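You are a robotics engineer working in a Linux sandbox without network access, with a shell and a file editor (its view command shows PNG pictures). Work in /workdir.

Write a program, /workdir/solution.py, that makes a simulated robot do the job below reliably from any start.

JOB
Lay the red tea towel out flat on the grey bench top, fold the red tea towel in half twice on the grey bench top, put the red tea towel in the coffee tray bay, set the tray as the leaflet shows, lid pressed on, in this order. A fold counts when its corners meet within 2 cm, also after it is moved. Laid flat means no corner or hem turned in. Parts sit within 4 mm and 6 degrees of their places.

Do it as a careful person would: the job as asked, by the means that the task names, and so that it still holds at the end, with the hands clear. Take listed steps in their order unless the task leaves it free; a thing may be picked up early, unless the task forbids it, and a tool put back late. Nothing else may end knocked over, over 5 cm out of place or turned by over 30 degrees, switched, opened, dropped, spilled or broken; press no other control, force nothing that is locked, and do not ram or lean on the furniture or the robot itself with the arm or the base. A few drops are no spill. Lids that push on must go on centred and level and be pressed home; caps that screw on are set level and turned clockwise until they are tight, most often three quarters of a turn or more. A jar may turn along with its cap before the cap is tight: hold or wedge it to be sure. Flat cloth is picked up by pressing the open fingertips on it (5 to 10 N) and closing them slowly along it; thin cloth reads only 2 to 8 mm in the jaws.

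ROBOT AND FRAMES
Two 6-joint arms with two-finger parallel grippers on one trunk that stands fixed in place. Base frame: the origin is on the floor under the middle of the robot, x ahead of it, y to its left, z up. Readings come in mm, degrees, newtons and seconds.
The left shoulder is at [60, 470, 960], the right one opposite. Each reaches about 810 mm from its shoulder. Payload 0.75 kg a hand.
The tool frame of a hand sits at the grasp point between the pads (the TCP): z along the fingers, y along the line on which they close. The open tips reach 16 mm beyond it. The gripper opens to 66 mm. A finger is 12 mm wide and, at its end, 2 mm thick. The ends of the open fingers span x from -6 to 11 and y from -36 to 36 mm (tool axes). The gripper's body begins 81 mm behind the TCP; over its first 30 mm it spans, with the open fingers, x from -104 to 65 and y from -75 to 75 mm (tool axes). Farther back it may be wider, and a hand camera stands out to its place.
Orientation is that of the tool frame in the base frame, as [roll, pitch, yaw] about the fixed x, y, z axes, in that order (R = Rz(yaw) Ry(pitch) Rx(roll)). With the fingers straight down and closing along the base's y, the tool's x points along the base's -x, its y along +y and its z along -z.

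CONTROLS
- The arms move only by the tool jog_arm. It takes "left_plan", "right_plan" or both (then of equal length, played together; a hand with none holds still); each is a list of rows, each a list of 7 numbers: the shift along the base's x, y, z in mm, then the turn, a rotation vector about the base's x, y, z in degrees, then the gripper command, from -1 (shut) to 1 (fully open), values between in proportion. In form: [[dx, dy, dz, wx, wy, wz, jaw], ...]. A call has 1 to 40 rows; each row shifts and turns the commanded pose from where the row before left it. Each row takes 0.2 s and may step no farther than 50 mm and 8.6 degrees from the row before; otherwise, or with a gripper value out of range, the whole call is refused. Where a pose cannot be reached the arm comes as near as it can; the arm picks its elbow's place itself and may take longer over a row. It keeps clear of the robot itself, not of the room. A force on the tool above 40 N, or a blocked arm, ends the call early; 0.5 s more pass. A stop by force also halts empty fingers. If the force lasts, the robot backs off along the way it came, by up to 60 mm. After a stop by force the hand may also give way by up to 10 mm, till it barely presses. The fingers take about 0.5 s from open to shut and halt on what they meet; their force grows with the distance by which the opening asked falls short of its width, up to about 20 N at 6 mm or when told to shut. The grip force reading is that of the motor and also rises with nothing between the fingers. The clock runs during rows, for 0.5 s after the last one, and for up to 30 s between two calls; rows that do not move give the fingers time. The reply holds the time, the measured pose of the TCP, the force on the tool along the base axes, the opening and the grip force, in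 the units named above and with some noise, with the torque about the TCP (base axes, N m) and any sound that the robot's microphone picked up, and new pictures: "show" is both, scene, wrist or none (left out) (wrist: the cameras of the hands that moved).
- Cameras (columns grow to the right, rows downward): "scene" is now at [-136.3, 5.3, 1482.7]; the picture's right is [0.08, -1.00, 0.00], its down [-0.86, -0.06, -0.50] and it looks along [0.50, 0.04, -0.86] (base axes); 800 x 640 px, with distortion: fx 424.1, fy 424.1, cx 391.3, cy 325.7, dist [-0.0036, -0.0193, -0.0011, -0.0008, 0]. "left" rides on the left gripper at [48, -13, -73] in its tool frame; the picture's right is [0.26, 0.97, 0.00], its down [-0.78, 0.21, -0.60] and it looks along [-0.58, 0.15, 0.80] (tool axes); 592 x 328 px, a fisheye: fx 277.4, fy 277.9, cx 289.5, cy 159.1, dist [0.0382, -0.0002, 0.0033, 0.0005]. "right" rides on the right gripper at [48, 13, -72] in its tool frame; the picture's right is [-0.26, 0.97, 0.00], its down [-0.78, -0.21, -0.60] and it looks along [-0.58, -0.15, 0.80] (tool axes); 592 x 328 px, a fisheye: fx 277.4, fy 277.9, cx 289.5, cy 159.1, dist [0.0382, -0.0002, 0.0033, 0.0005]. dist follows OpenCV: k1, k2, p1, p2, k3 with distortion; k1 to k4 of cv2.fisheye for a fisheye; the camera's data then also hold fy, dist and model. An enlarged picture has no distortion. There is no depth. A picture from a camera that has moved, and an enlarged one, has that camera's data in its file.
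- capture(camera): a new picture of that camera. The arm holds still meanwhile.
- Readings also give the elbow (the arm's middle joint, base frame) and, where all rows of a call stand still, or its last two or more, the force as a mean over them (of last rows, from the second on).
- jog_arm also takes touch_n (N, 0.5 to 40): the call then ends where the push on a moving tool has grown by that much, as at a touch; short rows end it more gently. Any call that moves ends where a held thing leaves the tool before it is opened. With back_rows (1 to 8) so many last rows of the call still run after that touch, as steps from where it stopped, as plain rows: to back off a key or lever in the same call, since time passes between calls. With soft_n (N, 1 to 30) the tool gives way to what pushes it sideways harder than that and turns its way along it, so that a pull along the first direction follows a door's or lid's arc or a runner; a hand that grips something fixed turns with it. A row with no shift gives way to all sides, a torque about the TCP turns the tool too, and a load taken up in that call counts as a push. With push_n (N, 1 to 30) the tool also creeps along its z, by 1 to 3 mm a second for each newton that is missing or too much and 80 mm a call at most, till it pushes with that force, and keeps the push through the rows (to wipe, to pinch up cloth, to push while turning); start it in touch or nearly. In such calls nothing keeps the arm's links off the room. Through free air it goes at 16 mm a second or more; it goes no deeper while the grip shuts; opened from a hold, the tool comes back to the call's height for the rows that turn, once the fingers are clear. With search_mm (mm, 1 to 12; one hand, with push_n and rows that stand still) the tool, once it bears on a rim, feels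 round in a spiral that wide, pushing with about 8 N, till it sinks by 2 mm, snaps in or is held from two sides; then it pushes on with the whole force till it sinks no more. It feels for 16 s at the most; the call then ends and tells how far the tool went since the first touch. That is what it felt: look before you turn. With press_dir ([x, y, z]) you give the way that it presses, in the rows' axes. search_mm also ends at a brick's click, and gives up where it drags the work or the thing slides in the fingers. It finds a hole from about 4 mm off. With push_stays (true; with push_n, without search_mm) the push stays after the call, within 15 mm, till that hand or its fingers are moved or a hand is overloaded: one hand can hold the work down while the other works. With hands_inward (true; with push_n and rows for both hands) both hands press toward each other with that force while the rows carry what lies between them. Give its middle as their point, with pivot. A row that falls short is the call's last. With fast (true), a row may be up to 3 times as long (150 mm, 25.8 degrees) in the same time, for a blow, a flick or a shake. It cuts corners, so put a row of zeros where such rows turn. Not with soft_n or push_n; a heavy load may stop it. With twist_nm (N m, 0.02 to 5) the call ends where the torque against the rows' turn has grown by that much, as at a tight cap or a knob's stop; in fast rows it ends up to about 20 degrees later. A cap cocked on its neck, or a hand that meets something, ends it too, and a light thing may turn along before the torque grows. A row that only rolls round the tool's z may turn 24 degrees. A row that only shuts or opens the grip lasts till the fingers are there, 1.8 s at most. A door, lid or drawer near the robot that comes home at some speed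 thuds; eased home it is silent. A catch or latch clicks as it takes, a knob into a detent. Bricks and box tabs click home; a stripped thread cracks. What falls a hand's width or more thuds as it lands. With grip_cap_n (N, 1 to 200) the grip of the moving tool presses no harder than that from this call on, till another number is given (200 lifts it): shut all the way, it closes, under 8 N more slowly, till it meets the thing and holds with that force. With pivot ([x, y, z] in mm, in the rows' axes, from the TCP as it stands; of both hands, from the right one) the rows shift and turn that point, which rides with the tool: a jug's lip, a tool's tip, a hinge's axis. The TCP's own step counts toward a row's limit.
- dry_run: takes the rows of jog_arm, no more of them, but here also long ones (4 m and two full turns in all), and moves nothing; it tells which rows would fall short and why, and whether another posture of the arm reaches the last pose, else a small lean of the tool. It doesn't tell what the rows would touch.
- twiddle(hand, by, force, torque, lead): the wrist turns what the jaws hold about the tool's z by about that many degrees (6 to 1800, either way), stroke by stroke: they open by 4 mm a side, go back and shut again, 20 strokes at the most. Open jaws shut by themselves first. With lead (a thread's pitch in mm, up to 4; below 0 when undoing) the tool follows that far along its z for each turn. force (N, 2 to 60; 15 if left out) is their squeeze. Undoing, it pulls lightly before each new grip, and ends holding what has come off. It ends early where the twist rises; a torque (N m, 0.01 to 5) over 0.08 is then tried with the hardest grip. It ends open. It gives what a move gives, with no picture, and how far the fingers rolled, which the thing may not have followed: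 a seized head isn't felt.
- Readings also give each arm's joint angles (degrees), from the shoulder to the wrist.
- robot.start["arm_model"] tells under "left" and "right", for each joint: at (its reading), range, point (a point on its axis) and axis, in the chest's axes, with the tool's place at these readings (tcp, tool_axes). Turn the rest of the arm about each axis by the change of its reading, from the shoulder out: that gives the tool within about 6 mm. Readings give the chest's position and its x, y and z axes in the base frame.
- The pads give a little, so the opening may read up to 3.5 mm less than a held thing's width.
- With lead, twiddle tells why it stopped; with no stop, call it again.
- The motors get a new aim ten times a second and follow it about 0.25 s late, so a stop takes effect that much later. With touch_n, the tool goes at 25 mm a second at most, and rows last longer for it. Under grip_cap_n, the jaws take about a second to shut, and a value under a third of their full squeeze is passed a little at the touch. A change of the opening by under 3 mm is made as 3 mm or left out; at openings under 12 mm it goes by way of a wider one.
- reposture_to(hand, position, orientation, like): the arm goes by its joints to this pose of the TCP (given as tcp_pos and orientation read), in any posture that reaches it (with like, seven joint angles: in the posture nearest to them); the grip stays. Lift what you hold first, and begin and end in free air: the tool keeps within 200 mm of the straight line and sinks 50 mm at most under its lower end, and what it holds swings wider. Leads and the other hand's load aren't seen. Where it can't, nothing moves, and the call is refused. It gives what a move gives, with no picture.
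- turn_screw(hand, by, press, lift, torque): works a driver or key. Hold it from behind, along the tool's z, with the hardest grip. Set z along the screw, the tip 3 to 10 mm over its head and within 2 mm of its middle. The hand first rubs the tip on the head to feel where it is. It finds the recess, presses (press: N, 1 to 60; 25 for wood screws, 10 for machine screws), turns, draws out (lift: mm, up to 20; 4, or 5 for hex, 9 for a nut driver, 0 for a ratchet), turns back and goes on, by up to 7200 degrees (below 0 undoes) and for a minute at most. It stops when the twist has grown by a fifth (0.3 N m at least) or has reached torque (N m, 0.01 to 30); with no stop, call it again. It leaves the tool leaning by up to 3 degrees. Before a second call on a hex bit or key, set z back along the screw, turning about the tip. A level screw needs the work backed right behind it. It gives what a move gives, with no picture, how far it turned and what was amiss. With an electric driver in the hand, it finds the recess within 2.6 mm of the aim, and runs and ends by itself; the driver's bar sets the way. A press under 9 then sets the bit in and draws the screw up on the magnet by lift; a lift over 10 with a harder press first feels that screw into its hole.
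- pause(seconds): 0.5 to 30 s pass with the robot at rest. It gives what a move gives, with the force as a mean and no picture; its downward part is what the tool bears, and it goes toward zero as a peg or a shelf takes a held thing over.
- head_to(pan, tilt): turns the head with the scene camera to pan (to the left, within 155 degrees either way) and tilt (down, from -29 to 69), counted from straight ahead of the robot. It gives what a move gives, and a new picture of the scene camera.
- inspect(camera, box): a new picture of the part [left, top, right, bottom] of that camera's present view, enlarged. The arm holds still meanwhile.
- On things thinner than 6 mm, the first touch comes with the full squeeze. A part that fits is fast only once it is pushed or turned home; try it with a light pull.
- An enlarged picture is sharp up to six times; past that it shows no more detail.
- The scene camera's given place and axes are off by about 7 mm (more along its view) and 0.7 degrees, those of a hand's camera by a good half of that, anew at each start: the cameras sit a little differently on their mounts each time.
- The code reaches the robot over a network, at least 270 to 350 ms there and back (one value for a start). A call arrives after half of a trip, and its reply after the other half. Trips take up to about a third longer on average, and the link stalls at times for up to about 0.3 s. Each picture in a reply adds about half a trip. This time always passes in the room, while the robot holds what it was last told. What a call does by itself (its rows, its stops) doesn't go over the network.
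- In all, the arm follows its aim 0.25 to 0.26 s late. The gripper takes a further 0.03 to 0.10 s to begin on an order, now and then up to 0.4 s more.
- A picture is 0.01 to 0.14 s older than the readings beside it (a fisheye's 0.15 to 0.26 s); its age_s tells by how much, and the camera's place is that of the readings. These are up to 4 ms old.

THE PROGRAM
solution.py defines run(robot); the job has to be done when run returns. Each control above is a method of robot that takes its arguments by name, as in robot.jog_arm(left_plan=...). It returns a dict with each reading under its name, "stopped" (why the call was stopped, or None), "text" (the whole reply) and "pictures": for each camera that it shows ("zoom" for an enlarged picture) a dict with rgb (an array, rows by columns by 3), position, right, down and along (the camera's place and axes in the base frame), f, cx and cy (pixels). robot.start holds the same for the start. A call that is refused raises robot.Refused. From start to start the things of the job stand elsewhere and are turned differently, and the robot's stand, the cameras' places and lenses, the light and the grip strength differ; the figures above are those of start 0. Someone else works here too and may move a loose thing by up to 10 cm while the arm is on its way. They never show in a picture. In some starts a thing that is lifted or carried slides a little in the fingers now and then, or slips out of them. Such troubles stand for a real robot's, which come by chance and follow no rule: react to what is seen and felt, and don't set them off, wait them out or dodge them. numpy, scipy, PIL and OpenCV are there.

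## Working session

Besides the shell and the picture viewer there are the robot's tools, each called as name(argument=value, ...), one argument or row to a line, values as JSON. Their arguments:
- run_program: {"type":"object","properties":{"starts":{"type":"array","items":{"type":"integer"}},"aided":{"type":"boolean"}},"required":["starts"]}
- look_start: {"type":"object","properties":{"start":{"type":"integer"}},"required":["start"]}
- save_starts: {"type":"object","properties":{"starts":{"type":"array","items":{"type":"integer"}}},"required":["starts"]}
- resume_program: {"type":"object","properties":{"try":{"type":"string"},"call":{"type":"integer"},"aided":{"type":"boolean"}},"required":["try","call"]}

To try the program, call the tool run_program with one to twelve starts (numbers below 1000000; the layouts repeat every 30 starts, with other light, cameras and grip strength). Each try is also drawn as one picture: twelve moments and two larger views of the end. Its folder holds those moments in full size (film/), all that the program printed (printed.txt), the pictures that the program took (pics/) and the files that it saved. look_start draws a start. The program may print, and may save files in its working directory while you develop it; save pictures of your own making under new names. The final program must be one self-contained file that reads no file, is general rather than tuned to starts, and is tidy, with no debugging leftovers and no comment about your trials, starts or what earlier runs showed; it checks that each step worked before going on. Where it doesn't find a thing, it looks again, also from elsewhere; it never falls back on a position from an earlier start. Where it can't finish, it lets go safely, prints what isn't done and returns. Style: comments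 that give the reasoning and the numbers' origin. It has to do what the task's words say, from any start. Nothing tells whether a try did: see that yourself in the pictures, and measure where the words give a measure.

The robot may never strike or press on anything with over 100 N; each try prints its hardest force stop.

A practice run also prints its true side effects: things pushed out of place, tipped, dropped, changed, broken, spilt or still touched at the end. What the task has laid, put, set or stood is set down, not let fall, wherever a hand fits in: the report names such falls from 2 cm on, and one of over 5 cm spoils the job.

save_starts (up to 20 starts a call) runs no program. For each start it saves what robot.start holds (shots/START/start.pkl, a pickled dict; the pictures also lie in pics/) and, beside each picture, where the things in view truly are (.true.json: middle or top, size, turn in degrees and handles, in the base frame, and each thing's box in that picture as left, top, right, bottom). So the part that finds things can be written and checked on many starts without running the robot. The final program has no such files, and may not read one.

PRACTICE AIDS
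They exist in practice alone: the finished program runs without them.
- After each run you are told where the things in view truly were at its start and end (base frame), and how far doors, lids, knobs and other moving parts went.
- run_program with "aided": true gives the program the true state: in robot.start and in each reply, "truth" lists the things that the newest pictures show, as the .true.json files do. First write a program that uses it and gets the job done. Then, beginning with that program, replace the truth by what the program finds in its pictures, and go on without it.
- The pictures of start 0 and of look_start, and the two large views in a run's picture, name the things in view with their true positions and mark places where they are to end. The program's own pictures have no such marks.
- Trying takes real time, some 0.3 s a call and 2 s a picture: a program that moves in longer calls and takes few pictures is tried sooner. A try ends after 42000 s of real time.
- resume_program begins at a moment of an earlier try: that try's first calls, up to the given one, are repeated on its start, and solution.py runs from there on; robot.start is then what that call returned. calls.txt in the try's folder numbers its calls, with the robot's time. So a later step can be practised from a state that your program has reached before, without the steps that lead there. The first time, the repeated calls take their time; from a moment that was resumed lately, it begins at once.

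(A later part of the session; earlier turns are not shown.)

```bash
cd /workdir; cat dev/cloth.py; cat dev/dbg.py
```

```text
# ---------------------------------------------------------------------------
# Handling cloth
# ---------------------------------------------------------------------------

AHEAD = vec(1, 0, 0)


def pressing(newtons):
    return dict(push_n=newtons, press_dir=[0, 0, -1])


def holding(arm):
    """Empty jaws shut to 0.0 mm, or stop short of that with no force. One layer of cloth reads 1 to 2 mm."""
    return arm.jaw < -0.9 and arm.width > 0.3 and arm.bot.now[arm.name + "_grasp_force"] > 0.8


def keep(*arms):
    if not all(map(holding, arms)):
        L('   widths',[a.width for a in arms])
        raise Undone("the towel left the fingers")


def travel(arm, p, R, height=880):
    """A way to a pose: straight up to a height that clears everything on the bench, across, and down."""
    start = at_height(arm.p, max(arm.p[2], height)), arm.R
    return [start, *arm.arc(at_height(p, max(p[2], height)), R, start=start), (p, R)]


def reaching(arm, tips, R):
    """The pose with the fingertips at a point, swung outward from R only as far as the reach demands."""
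    for lean in range(0, 60, 3):
        Q = leaning(R, toward(arm.bearing(tips)), lean)
        roll = arm.joints(tips - Q @ TIPS, Q)[5]
        Q = Q @ about_z(np.clip(roll, -165, 165) - roll)
        if arm.reaches(tips - Q @ TIPS, Q):
            break
    return tips - Q @ TIPS, Q


def upright(arm, spot, closing, tilts=(-9, 6), side=None):
    """Fingers closing along a level direction, leaning about it only as far as the reach demands."""
    if side is None:
        side = max(heading(closing) + vec(90, -90), key=lambda side: abs(wrap(side - arm.bearing(spot))))
    outward = toward(side) * np.sign(toward(side) @ (spot - arm.shoulder))
    for lean in range(0, 46, 3):
        R = leaning(down(side), outward, lean)
        if all(arm.reaches(at_height(spot, BENCH - 4) - TIP * R[:, 2], leaning(R, closing, tilt)) for tilt in tilts):
            return R
    raise Undone("it lies out of reach")


def park(bot, *arms):
    """Take hands to the sides, out of the head's view."""
    ways = {}
    for arm in arms:
        p = vec(300, 680 * arm.side, 1040)
        ways[arm] = travel(arm, p, arm.radial(p, 90, np.clip(arm.joints(arm.p, arm.R)[5], -90, 90)), 900)
    bot.move(ways, step=48, twist=8.4)


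def try_pinch(bot, hems, Rs, thick):
    Rs, touch, plans = dict(Rs), {}, {}

    def over(arm, height, tilt=0):
        R = leaning(Rs[arm], hems[arm].inward, tilt)
        return at_height(hems[arm].spot, height) - R @ TIPS, R

    def aim(arm, reach):
        slope = Rs[arm][2, 1] * flat(Rs[arm][:, 1])
        return hems[arm].align(arm.look(), reach, lambda p: touch[arm] + (p - arm.tips) @ slope)
    push,n=draw(hems)
    bot.move({arm: travel(arm, *over(arm, BENCH + 45, -9), 880 if dist(arm.tips, hem.spot) > 50 else 0)
              for arm, hem in hems.items()}, width=FULL_WIDTH, step=45)
    for arm, hem in hems.items():
        arm.calibrate()
        hem.f=hem.align(arm.look(), 32)
    for arm, hem in hems.items():
        # The hand's true lean is off by some degrees, and a finger that hovers catches nothing. So it lands
        # on its inner finger and rolls over until the torque tells that the outer one bears too.
        arm.move(over(arm, BENCH + 25, -9), over(arm, BENCH + 13, -9), step=12, width=hem.width + 6)
        arm.rows(still(arm, 6), **pressing(6))
        arm.rows([[0, 0, 0, *(0.8 * np.cross(hem.inward, UP)), arm.jaw]] * 23, twist_nm=0.15, **pressing(6))
        hem.lv=rotation_vector(arm.R@Rs[arm].T)@np.cross(hem.inward,UP); hem.R0=arm.R
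        Rs[arm], touch[arm] = arm.R, arm.tips[2]
        arm.move((arm.p + 20 * UP, None), over(arm, touch[arm] + 14), step=12, width=hem.width)
    for arm, hem in hems.items():
        f=aim(arm, 25)
        arm.settle(*over(arm, touch[arm] + 6, hem.bias), step=8)
        L('    ',arm.name[0],'shift',hem.f[:2],f[:2],'level %.1f z %.0f'%(hem.lv,touch[arm]))
        # Closing, the hand follows so that the inner finger keeps its place, and rolls to keep the outer one down.
        widths = np.append(np.linspace(arm.width, 12, n + 1), [0, 0, 0])
        rolls = np.diff(np.degrees(thick / np.maximum(widths, 14)))
        plans[arm] = still(arm, 8) + [[*(hem.sweep * less / 2 * hem.inward), *(roll * np.cross(hem.inward, UP)), jaw_for(width)]
                                      for less, roll, width in zip(-np.diff(widths), rolls, widths[1:])]
    L(_n[0],'CLOSE')
    def state(a):
        h=hems[a]; d=a.tips-h.corner; return '%.1f %.1f %.1f %.1f %.2f'%(d@h.leg,d@h.inward+a.width/2,a.tips[2]-touch[a],rotation_vector(a.R@h.R0.T)@np.cross(h.inward,UP),vec(*bot.now[a.name+'_torque'])@np.cross(h.inward,UP))
    if P.get('film') and len(hems)==2 and n==6:
        P['film']=0; n=99
        for i,j in ((0,8),(8,11),(11,12),(12,13),(13,14),(14,17)):
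            bot.rows({a:r[i:j] for a,r in plans.items()},push_stays=True,show='wrist',**pressing(push)); L(_n[0],'FILM',*[state(a)+' w%.0f |'%a.width for a in hems])
    else: bot.rows(plans, **pressing(push))
    S={a:state(a) for a in hems}
    bot.move({arm: [(arm.p + hem.rise * UP, None)] for arm, hem in hems.items()}, step=8); [held(a,hems[a]) for a in hems]
    for a,h in hems.items(): L('   PINCH',a.name[0],h.along,h.depth,h.bias,h.sweep,push,n,S[a],int(holding(a)))


def pinch(bot, hems, Rs=None, thick=0.2, tries=4):
    """Pinch the cloth, {arm: Hem}, and raise it a little. A hand that comes up empty tries again further in."""
    Rs = Rs or {arm: upright(arm, hem.spot, hem.inward) for arm, hem in hems.items()}
    for _ in range(tries):
        try_pinch(bot, hems, Rs, thick)
        hems = {arm: hem for arm, hem in hems.items() if not holding(arm)}
        if not hems:
            return
        for hem in hems.values():
            hem.depth += 2
    raise Undone("the cloth could not be pinched")


class Pair:
    """Both hands on one edge of the towel, moved as one."""

    def __init__(self, bot, span, Rs):
        """`Rs` are the hands' orientations for when the edge runs from right to left."""
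        self.bot, self.span, self.Rs, self.arms = bot, span, Rs, (bot.left, bot.right)

    def pose(self, arm, tips, ahead, lean):
        return reaching(arm, tips, leaning(about_z(ahead) @ self.Rs[arm], toward(ahead), lean))

    def go(self, *way, **how):
        """Waypoints are (the middle between the fingertips, the heading square to the edge, the lean along it)."""
        self.bot.move({arm: [self.pose(arm, middle + arm.side * self.span / 2 * toward(ahead + 90), ahead, lean)
                             for middle, ahead, lean in way] for arm in self.arms}, **how)
        keep(*self.arms)


def drag(bot, paths):
    """Slide the towel under the shut fingertips, {arm: ten points}. Its layers cling to each other more than to the bench."""
    def pose(arm, p, z):
        return reaching(arm, at_height(p, z), leaning(down(arm.bearing(p) + 180), toward(arm.bearing(p)), 12))
    bot.move({arm: travel(arm, *pose(arm, path[0], BENCH + 40)) for arm, path in paths.items()}, width=0, step=45)
    bot.move({arm: [pose(arm, path[0], BENCH + 12)] for arm, path in paths.items()}, step=10)
    bot.rows({arm: still(arm, 8) for arm in paths}, **pressing(3))
    for k in (1, 4, 7):
        bot.move({arm: [pose(arm, p, arm.tips[2]) for p in path[k:k + 3]] for arm, path in paths.items()}, step=4, **pressing(3))
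    bot.move({arm: [(arm.p + 45 * UP, None)] for arm in paths}, step=12)
    park(bot, *paths)


def comb_out(bot, arms, way, length):
    """Open just enough to let the cloth run, and stroke its edge flat in leaving."""
    bot.move({arm: [(arm.p, None)] for arm in arms}, width=16)
    bot.call("pause", seconds=0.5)
    bot.move({arm: [reaching(arm, arm.tips + step, arm.R) for step in
                    (0.45 * length * way - 6 * UP, length * way - 8 * UP, length * way + 30 * UP)] for arm in arms}, step=8)


def hang(bot, holder, twist):
    """Hold the towel up so that its lowest corner is at a handy height, and return about where that is."""
    def hold(z):
        p = vec(350, 30 * holder.side, z)
        holder.swing(p, about_z(twist * holder.side) @ holder.radial(p, (1400 - z) * 0.18), step=25)
        bot.call("pause", seconds=1)
        keep(holder)
    hold(1400)
    below = holder.p[2] - neck(bot.zoom(at_height(holder.p, 1120), 440), holder.p)[2]
    hold(np.clip(1150 + below, 1340, 1480))
    return at_height(holder.p, max(holder.p[2] - below, 1020))


def catch_pose(arm, p):
    return about_z(-20 * arm.side) @ arm.radial(p, -25, 180)


def wait_pose(arm):
    p = at_height(arm.shoulder + 420 * toward(-38 * arm.side), 1150)
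    return p, catch_pose(arm, p)


def neck(view, near):
    """The middle of the hanging towel 20 mm above its lowest point, on the upright plane through `near`."""
    points = hanging_outline(view, near)
    low, across = lowest(points), np.cross(UP, unit(flat(near - view.position)))
    band = (points[(np.abs(points[:, 2] - low[2] - 20) < 3) & (np.hypot(*(points - low)[:, :2].T) < 60)] - low) @ across
    return low + 20 * UP + across * (band.min(initial=20) + band.max(initial=-20)) / 2


def catch(bot, arm, holder, twist, deeper):
    """Take the lowest corner of the hanging towel. Returns how far below the holder it hung, or 0."""
    spot = hang(bot, holder, twist)
    plumb = holder.p; z0=spot[2]
    R = catch_pose(arm, spot)
    ahead = unit(flat(R[:, 2]))
    across = np.cross(UP, ahead)
    # The hand's true place is centimetres off up here, so it goes by its own camera: four looks from
    # side to side, of which only those count that show the corner between the fingers.
    origins, rays = [], []; miss=0
    for k in range(9):
        arm.go(spot - 110 * ahead + (0, 25, -42, 42)[len(rays)] * across - 30 * UP, R, width=FULL_WIDTH)
        view = arm.look()
        seen = neck(view, spot)
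        if abs((view.position + 95 * unit(seen - view.position) - arm.p) @ R[:, 1]) < 27 and abs(seen[2] - spot[2]) < 45:
            origins.append(view.position)
            rays.append(unit(seen - view.position))
            seen, miss = meet(origins, rays) if len(rays) > 1 else (seen, 0)
        spot = np.clip(seen, at_height(plumb - 130, 990), plumb + (130, 130, -90))
        if len(rays) == 4:
            break
    arm.go(spot - 50 * ahead - 42 * UP, R)
    grasp = neck(arm.look(), spot) + deeper * ahead
    arm.move((grasp - 45 * UP - 30 * ahead, R), (grasp - 45 * UP, R), (grasp - 15 * UP, R), step=20)
    arm.go(grasp, R, step=8)
    arm.grip(0); arm.look(); C=corners(bot); L(_n[0],'  catch',arm.name[0],'z0 %.0f'%z0,spot,'k %d miss %.1f len %.0f w %.1f'%(k,miss,plumb[2]-spot[2],arm.width),'true d',np.sort(np.linalg.norm(C-holder.p,axis=1)).round(),np.linalg.norm(C-arm.p,axis=1).min().round())
    if holding(arm):
        return plumb[2] - spot[2]
    arm.grip(FULL_WIDTH)
    arm.go(spot - 110 * ahead - 50 * UP, R)
    return 0


def hand_over(bot, holder, taker):
    """The holder lets go, beside the other hand so that the towel falls clear of it."""
    high, low = vec(360, 110 * holder.side, 1300), vec(360, 110 * taker.side, 1200)
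    bot.move({holder: holder.arc(high, holder.radial(high, 30)), taker: taker.arc(low, taker.radial(low, 35, 60 * taker.side))})
    holder.grip(FULL_WIDTH)
    holder.go(holder.p - 90 * toward(holder.bearing(high)))
    p = vec(380, 60 * taker.side, 1320)
    taker.swing(p, taker.radial(p, 20))
import pickle
np.set_printoptions(precision=1,suppress=True,linewidth=170)
_f=open('log.txt','w'); _n=[0]
def L(*a): print(*a,file=_f,flush=True)
_call=Bot.call
def _c(self,control,**k):
    r=_call(self,control,**k); _n[0]+=1
    if r.get('stopped'): L('   STOP',_n[0],r['stopped'][:100])
    for l in r['text'].split('\n'):
        if 'sound' in l or 'short' in l: L('   ',_n[0],l[:140])
    for a in ('left','right'):
        q=self.now[a+'_joint angles']; bad=q[5]<0 or abs(q[4])>170
        if bad!=_flip.get(a,False): L('   FLIP',_n[0],a,q); _flip[a]=bad
    return r
_flip={}; P={}
Bot.call=_c
def st(a,tag=''): L(_n[0],tag,a.bot.now['clock'],a.name[0],'p',a.p,'F',a.force,'w',a.width,a.bot.now[a.name+'_grasp_force'])
def towel(b):
    t=[x for x in b.now.get('truth',[]) if x['name']=='red tea towel']
    return t[0] if t else None
def pt(b,tag=''):
    t=towel(b); L(_n[0],tag,'t=%.0f'%b.now['clock'],t and ' '.join('%d,%d,%d'%(c[0],c[1],c[2]-740) for c in t['own_corners'])+' top %d open %.2f'%(t['top_z']-740,t['lies_open']))
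def corners(b): return np.array(towel(b)['own_corners'],float) if towel(b) else np.zeros((4,3))
def near(b,p):
    C=corners(b); return flat(C[np.argmin(np.hypot(*(C-p)[:,:2].T))])
def thing(b,n): return [x for x in b.now['truth'] if x['name']==n][0]
def look(b,tag,yc=-30):
    v=b.zoom(vec(430,yc,740),400); s=Spread(v); pt(b,tag)
    L('  area %.0f'%(s.area/1000),[(c.point[:2].astype(int).tolist(),int(c.angle),int(c.blunt)) for c in s.corners]); return s
_k=[0]
def dbg(im): _k[0]+=1; cv2.imwrite('dbg%03d.png'%_k[0],im)
def show(v,item,curves=None):
    im=v.rgb[...,::-1].copy()
    for c,col in ((curves,(255,0,255)),(item.shape.outline(item.pose[None],v.position),(0,255,0))):
        if c is not None:
            for p in v.pixel(c).reshape(-1,2):
                if abs(p).max()<2000: cv2.circle(im,tuple(int(x) for x in p*16),12,col,-1,cv2.LINE_AA,4)
    _k[0]+=1; cv2.imwrite('dbg%03d_%03d.jpg'%(_k[0],_n[0]),im)
def tr(b,item,goal):
    if 'truth' not in b.now: return
    T=[x for x in b.now['truth'] if x['name'] in('espresso cup','sugar pot','milk flask','sugar pot lid') and (x['name']=='sugar pot lid')==(item.kind=='lid')]; t=[x for x in b.now['truth'] if x['name']=='coffee tray']
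    if not T or not t: return
    c=(item.top+item.foot)/2; x=min(T,key=lambda x:dist(x['centre'],c)); rings=placed(RINGS,[*t[0]['centre'][:2],t[0]['yaw']+90]); ring=min(rings,key=lambda r:dist(r,goal.top))
    tt=vec(*x['centre'])-at_height(ring,(goal.top+goal.foot)[2]/2); L('      true',tt,x['foot_top_z'] if item.kind=='lid' and 'foot_top_z' in x else '','tilt',x['tilt'],'%.0f'%item.tilt,'ERR',c-(goal.top+goal.foot)/2-tt)
def drawn(v,curves):
    im=v.rgb[...,::-1].copy()
    for p in np.nan_to_num(v.pixel(curves).reshape(-1,2)):
        if abs(p).max()<2000: cv2.circle(im,tuple(int(x) for x in p*16),12,(255,0,255),-1,cv2.LINE_AA,4)
    return im
def pf(b,tag='',*_):
    if 'truth' not in b.now: return
    if not towel(b) or tag in('held','down'): b.call('capture',camera='scene')
    t=towel(b)
    if not t: return
    C=corners(b); D=np.linalg.norm(C[:,None]-C,axis=2); o=np.sort(D[np.triu_indices(4,1)])
    y=[x for x in b.now['truth'] if x['name']=='coffee tray bay']; K=np.array(t['corners'])[:,:2]
    L(_n[0],tag,'t=%.0f'%b.now['clock'],' '.join('%d,%d,%d'%(c[0],c[1],c[2]-740) for c in C),'top %d open %.2f'%(t['top_z']-740,t['lies_open']),'GAP',*(o[[0,1,5]].round() if o[5]<100 else o[:2].round()),*(['bay',K.min(0)-y[0]['top'][:2],K.max(0)-y[0]['top'][:2]] if y and tag[:3]=='BAY' else []))
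SITES={265.4:([440.4,52.2,.4],[659.6,-27.5,-.1],218,290,87,[422.7,589.3,-6.4],-4),361.8:([489.2,-104.4,-.5],[711,-187.1,-1.7],268,293,0,[482.7,426,-2.9],-4.7),
882.6:([413.8,-43.5,-.6],[632.9,-121.3,-2],236,290,0,[412.9,515,-.3],11.6),408.8:([460,7.6,.7],[699.3,-87.2,-.3],237,290,43,[451.4,569.9,-1.8],4.7),
247.8:([397.1,-154.1,.3],[623.6,-242.8,-1.2],222,284,-21,[425.7,380.8,5.8],2.2),266.9:([447.5,-96.9,-.2],[675.8,-194.1,-2.1],225,290,0,[448.7,450.3,-1.2],10)}
def resumed(b):
    b.call('head_to',pan=8,tilt=47); t=np.array(thing(b,'coffee tray')['centre'][:2])
    home,leaflet,edge,near,middle,tray,e=min(SITES.values(),key=lambda s:dist(s[5],t))
    s=Site.__new__(Site); s.bot=b; s.home,s.leaflet,s.tray=vec(*home),vec(*leaflet),vec(*tray); s.edge,s.near,s.middle,s.aside=edge,near,middle,home[1]+545
    b.scene_error[2]=e; return s
def crease(view,end,h,width,half):
    u=toward(h); M=sample(view,votes(view),grid(at_height(end-half*u,BENCH+2),u,toward(h+90),60,int(width/2))); n=M.shape[1]
    return np.array([half+60-int(np.argmin(M[:,k].sum(1).cumsum())) for k in (slice(n-45,n-15),slice(15,45))])
def held(a,hem):
    a.look()
    if not towel(a.bot): return
    C=corners(a.bot); C=C[np.linalg.norm(C-a.tips,axis=1)<70]; s=np.sign(a.R[:,1]@hem.inward)
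    L('     HOLD',a.name[0],'d%d'%hem.depth,'w %.1f f %.0f'%(a.width,a.bot.now[a.name+'_grasp_force']),*['(%.0f %.0f %.0f)'%tuple((c-a.tips)@a.R*(1,s,-1)) for c in C])
def uv(b,h,tag=''):
    if not towel(b): return
    C=corners(b); z=C[:,2]-740; C=(C-C[np.argmin(z+1e-3*np.arange(4))])@about_z(h); D=np.linalg.norm(C[:,None]-C,axis=2)
    L(_n[0],tag,'UV',*['(%.0f %.0f %.0f)'%(c[0],c[1],k) for c,k in zip(C,z)],'top %d MAX %.0f'%(towel(b)['top_z']-740,D.max()))
def snap(b,tag,p,size=133):
    v=b.zoom(at_height(p,742),size); _k[0]+=1
    pickle.dump((v.__dict__,corners(b),p),open('snap%03d_%s.pkl'%(_k[0],tag),'wb')); return v
_rng=np.random.default_rng()
def draw(hems):
    if not P.get('scan') or not all(getattr(h,'near',0) for h in hems.values()): return 6,6
    for h in hems.values():
        h.along,h.depth,h.bias,h.sweep=[float(_rng.choice(c)) for c in ((22,33,44),(17,21,25),(-1.5,-.5,.5),(0,1))]; h.along+=h.extra
    return float(_rng.choice((5,10))),int(_rng.choice((2,6)))
def bites(b):
    C=corners(b)
    for a in (b.left,b.right):
        D=C[np.argsort(-a.side*C[:,1])[:2]]; D=D[np.argsort(D[:,2])]; L('   BITE',a.name[0],'%.0f'%(295-(a.tips[2]-D[0,2])),*['%.0f'%x for x in (D[1]-a.tips)*(1,a.side,1)],'%.0f'%np.linalg.norm(D[1]-D[0]))
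```

```bash
cd /workdir; cat dev/see.py; cat dev/spread.py
```

```text
# ---------------------------------------------------------------------------
# Seeing the towel
# ---------------------------------------------------------------------------

# The towel's size when it lies flat, measured in the head's picture.
LENGTH, WIDTH = 392.0, 295.0


class Undone(Exception):
    """A step did not come out as it should."""


def red(view):
    """Red cloth: green and blue both far under red and close to each other, unlike wood."""
    r, g, b = np.moveaxis(cv2.GaussianBlur(view.rgb, (0, 0), 0.8).astype(np.float32) + 4, -1, 0)
    mask = (r - g > 0.17 * r) & (np.abs(g - b) < 0.33 * (r - g)) & (r > 35)
    return cv2.morphologyEx(mask.astype(np.uint8), cv2.MORPH_OPEN, np.ones((3, 3), np.uint8))


def votes(view):
    """1 on cloth, -1 on bare bench, 0 where the dark fingers hide which it is."""
    cloth, light = red(view), view.rgb.max(2)
    bare = (light > 0.4 * np.percentile(light, 90)) & (cloth == 0)
    return cloth.astype(np.float32) - cv2.erode(bare.astype(np.uint8), np.ones((3, 3), np.uint8))


def sample(view, image, points):
    uv = view.pixel(points).astype(np.float32)
    return cv2.remap(image, uv[..., 0], uv[..., 1], cv2.INTER_LINEAR)


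def grid(origin, u, v, rows, columns):
    """Points a millimetre apart, so many to either side of an origin along two directions."""
    a, b = np.mgrid[-rows:rows + 1, -columns:columns + 1]
    return origin + a[..., None] * u + b[..., None] * v


def outlines(mask, least=150):
    """Outlines of the patches of a mask, the largest first."""
    found = cv2.findContours(mask, cv2.RETR_EXTERNAL, cv2.CHAIN_APPROX_NONE)[0]
    return [c[:, 0].astype(float) for c in sorted(found, key=cv2.contourArea, reverse=True)
            if cv2.contourArea(c) >= least]


def meet(origins, rays):
    """The point nearest to some rays, and by how much the farthest of them misses it."""
    across = [np.eye(3) - np.outer(d, d) for d in rays]
    point = np.linalg.solve(sum(across), sum(A @ o for A, o in zip(across, origins)))
    return point, max(np.linalg.norm(A @ (point - o)) for A, o in zip(across, origins))


def hanging_outline(view, plumb):
    """The outline of the hanging towel, on the upright plane through `plumb` that faces the camera."""
    facing = unit(flat(plumb - view.position))
    for outline in outlines(red(view)):
        d = view.ray(outline)
        points = view.position + d * ((plumb - view.position) @ facing / np.maximum(d @ facing, 0.05))[:, None]
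        if np.hypot(*(points - plumb)[:, :2].T).min() < 90:
            return points
    raise Undone("the hanging towel is not in sight")


def lowest(points):
    return points[points[:, 2] < points[:, 2].min() + 1].mean(0)


class Corner:
    """A vertex of the towel's outline with the directions of the two edges that leave it."""

    def __init__(self, ring, i):
        self.tip, self.legs, middles = ring[i], [], []
        for way in (1, -1):
            leg = ring[(i + way * np.arange(5, 28)) % len(ring)]
            along = np.linalg.svd(leg - leg.mean(0))[2][0]
            self.legs.append(along * np.sign(along @ (leg[-1] - leg[0])))
            middles.append(leg.mean(0))
        self.angle = float(np.degrees(np.arccos(np.clip(self.legs[0] @ self.legs[1], -1, 1))))
        self.point = meet(middles, self.legs)[0] if 40 < self.angle < 140 else self.tip
        self.blunt = dist(self.point, self.tip)


class Spread:
    """The towel as it lies on the bench: its outline, a point every 2 mm, and the corners of that."""

    def __init__(self, view):
        self.view = view
        patches = [view.on_level(outline, BENCH + 2) for outline in outlines(red(view))]
        patches = [p for p in patches if (abs(np.median(p, 0)[:2] - (480, 100)) < (330, 700)).all()]
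        if not patches:
            raise Undone("the towel is not in sight on the bench")
        outline = ndimage.gaussian_filter1d(patches[0], 1.5, axis=0, mode="wrap")
        run = np.concatenate([[0], np.cumsum(np.linalg.norm(np.diff(outline, axis=0), axis=1))])
        ring = np.column_stack([np.interp(np.arange(0, run[-1], 2), run, outline[:, k]) for k in range(3)])
        area = cv2.contourArea(ring[:, :2].astype(np.float32), oriented=True)
        self.ring, self.area = ring if area > 0 else ring[::-1], abs(area)
        back, on = self.ring - np.roll(self.ring, 12, 0), np.roll(self.ring, -12, 0) - self.ring
        bend = np.degrees(np.arctan2(np.cross(back, on)[:, 2], (back * on).sum(1)))
        sharpest = (bend == ndimage.maximum_filter1d(bend, 25, mode="wrap")) & (bend > 35)
        self.corners = [Corner(self.ring, i) for i in np.flatnonzero(sharpest)]

    def depth(self, point):
        """How far a point lies inside the outline."""
        return cv2.pointPolygonTest(self.ring[:, :2].astype(np.float32), (float(point[0]), float(point[1])), True)

    def quad(self, ahead=0):
        """The corners near left, near right, far left and far right, looking along a heading."""
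        if len(self.corners) < 4:
            raise Undone("the towel does not show four corners")
        return [max(self.corners, key=lambda c: c.point @ toward(ahead + off)) for off in (135, -135, 45, -45)]


class Hem:
    """Where to pinch a hem: `along` mm from its corner, the inner finger `depth` mm onto the cloth."""

    sweep, rise, bias = 1, 30, 0

    def __init__(self, corner, leg, other_leg, along=22, depth=24):
        self.corner, self.leg, self.other_leg = flat(corner), unit(flat(leg)), unit(flat(other_leg))
        self.inward = np.cross(UP, self.leg) * np.sign(np.cross(UP, self.leg) @ self.other_leg)
        self.along, self.depth = along, depth
        self.shift = np.zeros(3)    # from where the head saw it to where the hand does

    width = property(lambda self: self.depth + 13)
    spot = property(lambda self: self.corner + self.along * self.leg + (self.depth - self.width / 2) * self.inward)
    grasp = property(lambda self: self.corner + self.along * self.leg + self.depth * self.inward)

    def align(self, view, reach, level=lambda p: BENCH + 2):
        """Move the corner to where a picture shows it; `level` gives the bench's height in that camera's frame."""
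        wedge = grid(self.corner, self.leg, self.other_leg, 80, 80)
        off = grid(np.zeros(2), vec(1, 0), vec(0, 1), 80, 80)
        seen = sample(view, votes(view), wedge + np.multiply.outer(level(wedge), UP))
        gain = seen[::-1, ::-1].cumsum(0).cumsum(1)[::-1, ::-1] - 0.1 * (off * off).sum(-1)
        best = np.unravel_index(np.argmax(np.where(abs(off).max(-1) <= reach, gain, -np.inf)), gain.shape)
        shift = wedge[best] - self.corner
        self.corner, self.shift = wedge[best], self.shift + shift
        return shift

    def to_crease(self, view):
        """How far inward from the corner the cloth ends, as it shows against the bench."""
        band = grid(self.corner + 40 * self.leg + 200 * self.inward + (BENCH + 2) * UP, self.inward, self.leg, 100, 15)
        return 100 + int(np.argmax(sample(view, votes(view), band).sum(1).cumsum()))


class Patch(Hem):
    """Where to pinch with both fingers on the cloth, which needs no aim."""

    def __init__(self, spot, closing):
        super().__init__(spot - 17 * closing, np.cross(UP, closing), closing, 0, 47)

    def align(self, view, reach, level=None):
        return np.zeros(3)


def creases(view, points):
    """How plainly an edge runs along the rows of a grid of points, 0 to 1. A hem shows as a thin line even on cloth."""
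    strip = sample(view, np.log(view.rgb.astype(np.float32) + 10), points)
    step = np.linalg.norm(ndimage.gaussian_filter(strip, (2.5, 1, 0), order=(0, 1, 0)), axis=2)
    return np.clip((step / np.median(step) - 2) / 3, 0, 1)


def hem_shows(view, start, way, length):
    """How much of a hem can be followed from a corner, 0 to 1."""
    seen = creases(view, grid(start + length / 2 * way, way, np.cross(UP, way), length // 2, 50))[::4]
    best = -0.3 * abs(np.arange(-50, 51.0))
    for row in seen:
        best = row + np.maximum(best, ndimage.maximum_filter1d(best, 3) - 0.15)
    return best.max() / len(seen)


def find_end(view, guess, ahead, width, reach=70):
    """The middle of a free end of the cloth and the heading in which it points, found by its three edges."""
    seen, half = votes(view), int(width / 2)
    a, b = np.mgrid[-55:56, -half - 10:half + 11]
    outside = np.maximum(a, abs(b) - width / 2)
    template = np.where(abs(outside) < 10, -np.sign(outside), 0).astype(np.float32)

    def match(ahead):
        u, v = toward(ahead), toward(ahead + 90)
        plan = sample(view, seen, grid(at_height(guess, BENCH + 2), u, v, 55 + reach, half + 10 + reach))
        _, score, _, (j, i) = cv2.minMaxLoc(cv2.matchTemplate(plan, template, cv2.TM_CCORR))
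        return score / abs(template).sum(), flat(guess) + (i - reach) * u + (j - reach) * v, ahead
    score, end, ahead = max(map(match, ahead + np.arange(-24, 25)), key=lambda found: found[0]); L('   end %.2f'%score,end[:2],'%.0f'%ahead,'guess off',(end-guess)[:2])
    if score < 0.3:
        raise Undone("the towel's far end does not lie flat")
    return end, ahead


class Piece:
    """The folded towel as the head sees it: the least rectangle round it, lengthwise along about a heading."""

    def __init__(self, spread, ahead):
        def extent(ahead):
            return np.percentile(spread.ring @ about_z(ahead)[:, :2], (3, 97), axis=0)
        self.spread = spread
        self.ahead = min(ahead + np.arange(-40, 40, 0.5), key=lambda ahead: np.ptp(extent(ahead), axis=0).prod())
        self.u, self.v = toward(self.ahead), toward(self.ahead + 90)
        self.length, self.width = np.ptp(extent(self.ahead), axis=0)
        self.middle = extent(self.ahead).mean(0) @ (self.u, self.v); L('   piece',self.middle[:2],'%.0f  %.0f x %.0f fill %.3f'%(self.ahead,self.length,self.width,spread.area/self.length/self.width))
# ---------------------------------------------------------------------------
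# The work place
# ---------------------------------------------------------------------------

class Site:
    """The tray, the leaflet, and the patch of bench where the towel is worked.

    Both hands reach the bench only where the tray stands, so the tray goes to the left for that time."""

    def __init__(self, bot):
        self.bot = bot
        park(bot, bot.left, bot.right)
        bot.call("head_to", pan=-5, tilt=50)
        edges = Edges(bot.scene)
        tray, merit = search(edges, TRAY_EDGES, lattice(range(330, 560, 8), range(-250, 150, 8), range(-8, 9, 4)), [5, 5, 2])
        self.home = self.tray = calibrate_scene(bot, tray)
        bot.call("head_to", pan=8, tilt=47)
        self.leaflet, merit = search(Edges(bot.scene), LEAFLET_EDGES, self.home * (1, 1, 0)
                                     + lattice(range(130, 330, 8), range(-220, 60, 8), range(-12, 13, 3)), [5, 5, 2])
        x, y, _ = self.home
        self.edge = x - 150 - self.bench_beyond(vec(x - 150, y + 100, BENCH), -AHEAD)
        self.aside = y + np.clip(self.bench_beyond(vec(x + 170, y + 300, BENCH), toward(90)) + 120, 400, 545)
        # The near hem lies where the hands clear the platform, and the far one keeps off the leaflet's foot.
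        self.near = max(self.edge + 25, min(297, self.leaflet[0] - 27 - WIDTH))
        self.middle = float(np.clip(0, y + 35, self.aside - 185 - LENGTH / 2 - 30))
        L('site',self.home,self.leaflet,'%.2f edge %.0f aside %.0f near %.0f middle %.0f'%(merit,self.edge,self.aside-y,self.near,self.middle))

    def bench_beyond(self, start, way):
        """How far the pale bench top shows from a point on it in a direction."""
        view = self.bot.scene
        band = grid(start + 300 * way, way, np.cross(UP, way), 300, 60)
        light = np.percentile(sample(view, view.rgb.min(2).astype(np.float32), band), 80, axis=1)
        return float(np.count_nonzero(light > 0.62 * np.percentile(light[:200], 90)))

    def towel(self):
        """The towel as the head sees it: first anywhere on the bench, then enlarged."""
        self.bot.call("capture", camera="scene")
        ring = Spread(self.bot.scene).ring
        pixels = self.bot.scene.pixel(ring)
        return Spread(self.bot.zoom((ring.min(0) + ring.max(0)) / 2, (np.ptp(pixels, axis=0) * (1, 1.25)).max() + 60))

    def pull_tray(self, arm, wall, y):
        """Draw the tray along by the left (1) or the right (-1) wall until its middle is at y. Pushed, it would slew."""
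        start = at_height(placed(vec(0, 182.5 * wall, 0), self.tray), 757)
        end = vec(self.home[0], y + 182.5 * wall, 759)
        def pose(tips):
            R = upright(arm, tips, toward(90), [0], 180)
            return tips - R @ TIPS, R
        arm.move(*travel(arm, *pose(start + 45 * UP)), width=56, step=45)
        arm.settle(*pose(start + 25 * UP), within=3, tries=2)
        arm.go(*pose(start), step=12)
        arm.grip(0, grip_cap_n=200); w=arm.width
        if arm.width > 3:
            arm.move(*[pose(tips) for tips in np.linspace(start, end, 7)[1:]], step=20)
            self.tray = vec(self.home[0], arm.tips[1] - 182.5 * wall, 0)
        arm.grip(24)
        arm.go(arm.p + 45 * UP, step=15); L(_n[0],'  tray w',w,self.tray)

    def see_tray(self):
        self.bot.call("head_to", pan=8 + 25 * (self.tray[1] > 200), tilt=47)
        self.tray, m = find_tray(self.bot, self.tray); L('   tray seen',self.tray,'%.2f'%m)

    is_clear = property(lambda self: self.tray[1] > self.aside - 35)

    def clear(self):
        """Take the tray aside."""
        for _ in range(4):
            if self.is_clear:
                return
            self.pull_tray(self.bot.left, 1, self.aside)
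            park(self.bot, self.bot.left)
            self.see_tray()
            self.bot.call("head_to", pan=8, tilt=47)
        raise Undone("the tray would not slide aside")


# ---------------------------------------------------------------------------
# Laying the towel out
# ---------------------------------------------------------------------------

def pick_up(bot, site):
    """Pinch the towel wherever it lies. Returns the hand that holds it."""
    for attempt in range(6):
        heap = site.towel()
        spots = heap.ring.mean(0) + RANDOM.normal(0, 25 + 10 * attempt, (30, 3)) * (1, 1, 0)
        spot = max(spots, key=lambda p: min(heap.depth(p), 45) - 0.2 * dist(p, (400, p[1])))
        arm = bot.left if spot[1] > -40 else bot.right
        try:
            pinch(bot, {arm: Patch(spot, toward(arm.bearing(spot) + 90 + (0, 35, -35)[attempt % 3]))}, thick=2, tries=1)
            return arm
        except Undone:
            arm.grip(FULL_WIDTH)
            park(bot, arm)
    raise Undone("the towel could not be picked up")


def take_diagonal(bot, site, holder):
    """Get two opposite corners into the hands. What hangs lowest is a corner, and from there the opposite one."""
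    holder.go(*reaching(holder, at_height(holder.tips, max(holder.tips[2], 1020)), holder.R), step=25)
    p = vec(380, np.clip(holder.p[1], -60, 280), 1350)
    holder.swing(p, holder.radial(p, 10), step=30)
    keep(holder)
    for _ in range(6):
        taker = bot.right if holder is bot.left else bot.left
        if holder is bot.right:
            site.clear()
        taker.swing(*wait_pose(taker), step=45, width=FULL_WIDTH)
        for twist, deeper in ((0, -4), (22, 6), (-20, -14), (10, 0)):
            length = catch(bot, taker, holder, twist, deeper)
            if length:
                break
        else:
            break
        if length > LENGTH - 5 and site.is_clear:
            return
        hand_over(bot, holder, taker)
        holder = taker
    raise Undone("two opposite corners could not be caught")


def lay_triangle(bot, site):
    """Stretch the diagonal and lay it down, both halves trailing."""
    arms = bot.left, bot.right
    x, y = max(site.near, 290), max(site.middle, site.home[1] + 75)
    ways = {arm: vec(350, y + 130 * arm.side, 1200) for arm in arms}
    bot.move({arm: arm.arc(p, arm.radial(p, 25, -125 * arm.side)) for arm, p in ways.items()}, step=25)
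    pair = Pair(bot, 455, {arm: down(-90 * arm.side) for arm in arms})
    bot.move({arm: arm.arc(*pair.pose(arm, vec(x + 30, y + 160 * arm.side, 1085), 0, 25)) for arm in arms}, step=25)
    pair.go((vec(x + 30, y, 1085), 0, 25), step=12); bot.zoom(vec(x+30,y,980),400)
    pair.go(*[(vec(x + dx, y, BENCH + z), 0, 25) for dx, z in ((-20, 250), (20, 200), (115, 115), (235, 35))], step=20)
    pair.span = 425     # let go under tension, the cloth would spring back in a heap
    pair.go((vec(x + 255, y, BENCH + 28), 0, 25), step=10)


def let_go(bot, arm):
    arm.grip(40)
    arm.move((arm.p + vec(0, 30 * arm.side, 10), None), (arm.p + vec(0, 30 * arm.side, 80), None))
    park(bot, arm)


def take_long_hem(bot, site):
    """Each tip of the triangle shares a long hem with the farther hand. The other hand takes the uppermost tip."""
    triangle, choices = site.towel(), []; pt(bot,'triangle')
    for tip in triangle.corners:
        keeper, arm = sorted((bot.left, bot.right), key=lambda arm: -dist(arm.tips, tip.point))
        legs = sorted(tip.legs, key=lambda leg: -leg @ (keeper.tips - tip.point))
        if 60 < tip.angle < 120 and tip.point[0] < keeper.tips[0] - 110 and 0.72 < dist(keeper.tips, tip.point) / LENGTH < 1.05:
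            choices.append((hem_shows(triangle.view, tip.point, legs[0], 230), keeper, arm, Hem(tip.point, *legs, depth=26))); L('   tip',tip.point[:2],'ang %.0f blunt %.0f d %.0f shows %.2f'%(tip.angle,tip.blunt,dist(keeper.tips,tip.point),choices[-1][0]))
    shows, keeper, arm, hem = max(choices, key=lambda choice: choice[0], default=(0, None, None, None))
    if shows < 0.7:
        raise Undone("no tip of the triangle lies free")
    let_go(bot, arm)
    pinch(bot, {arm: hem})
    return Pair(bot, LENGTH - hem.along - 10, {either: down(90 * arm.side) for either in (arm, keeper)})


def lay_sheet(bot, site, pair):
    """Hang the towel from its long hem and draw it down onto the bench, away from the robot.

    The way starts shallow, which bends the bottom hem back before it bears weight and could tuck under."""
    hang, span = WIDTH - 24, pair.span
    def at(x, z, lean=15):
        return vec(site.near + x, site.middle, BENCH + z), 0, lean
    pair.span = span - 25
    pair.go(at(60, hang + 70), step=25)
    pair.span = span
    pair.go(at(-20, hang + 50), step=15); bot.zoom(vec(site.near-20,site.middle,920),400); bites(bot)
    pair.go(at(-63, hang + 30), at(-63, hang + 14), step=12)
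    bot.call("pause", seconds=1)
    pair.go(at(40, hang - 32), at(hang - 22, 30, 10), at(hang - 4, 20, 10), step=15); bot.zoom(vec(430,site.middle,740),300)
    comb_out(bot, pair.arms, AHEAD, 36)
    park(bot, *pair.arms)


def flaws(sheet):
    """By how many mm the outline falls short of a flat towel's, at its worst corner or side."""
    a, b, c, d = corners = sheet.quad()
    sides = [LENGTH - dist(a.point, b.point), LENGTH - dist(c.point, d.point), WIDTH - dist(a.point, c.point), WIDTH - dist(b.point, d.point)]
    L('   sides short',np.array(sides),'blunt',np.array([k.blunt for k in corners]),'ang',np.array([k.angle for k in corners]).round(),'area %.3f'%(sheet.area/LENGTH/WIDTH),len(sheet.corners))
    return max(*sides, *[1.25 * k.blunt for k in corners], 350 * (1 - sheet.area / LENGTH / WIDTH))


def take_near_hem(bot, sheet):
    """Pinch the near long hem at both of its corners."""
    a, b, _, _ = sheet.quad()
    if dist(a.point, b.point) < LENGTH - 60 or abs(heading(a.point - b.point) - 90) > 25:
        raise Undone("the near hem does not lie free")
    hems = {arm: Hem(c.point, *sorted(c.legs, key=lambda leg: leg[0]), along=22 + max(0, c.blunt - 5))
            for arm, c in ((bot.left, a), (bot.right, b))}
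    for h in hems.values(): h.near=1; h.extra=round(h.along-22)
    pinch(bot, hems)
    return Pair(bot, LENGTH - 2 - sum(hem.along for hem in hems.values()), {arm: down(90 * arm.side) for arm in hems}), hems


def one_hand(bot):
    """After a mishap: free all hands but one that still holds the towel, and return that one."""
    holder = max((arm for arm in (bot.left, bot.right) if holding(arm)), key=lambda arm: RANDOM.random(), default=None)
    for arm in (bot.left, bot.right):
        if arm is not holder:
            let_go(bot, arm)
    return holder


def lay_flat(bot, site, holder=None):
    """Laying by the near hem turns the towel over, so what was creased in the fingers then hangs free."""
    take_diagonal(bot, site, holder or pick_up(bot, site)); L(_n[0],'DIAGONAL',bot.now['clock'])
    lay_triangle(bot, site); L(_n[0],'TRIANGLE')
    pair = take_long_hem(bot, site); L(_n[0],'LONG HEM')
    for _ in range(4):
        lay_sheet(bot, site, pair)
        sheet = site.towel(); pt(bot,'SHEET')
        if flaws(sheet) < 15:
            return sheet
        pair, _ = take_near_hem(bot, sheet); L(_n[0],'NEAR HEM')
    raise Undone("the towel does not lie flat")
```

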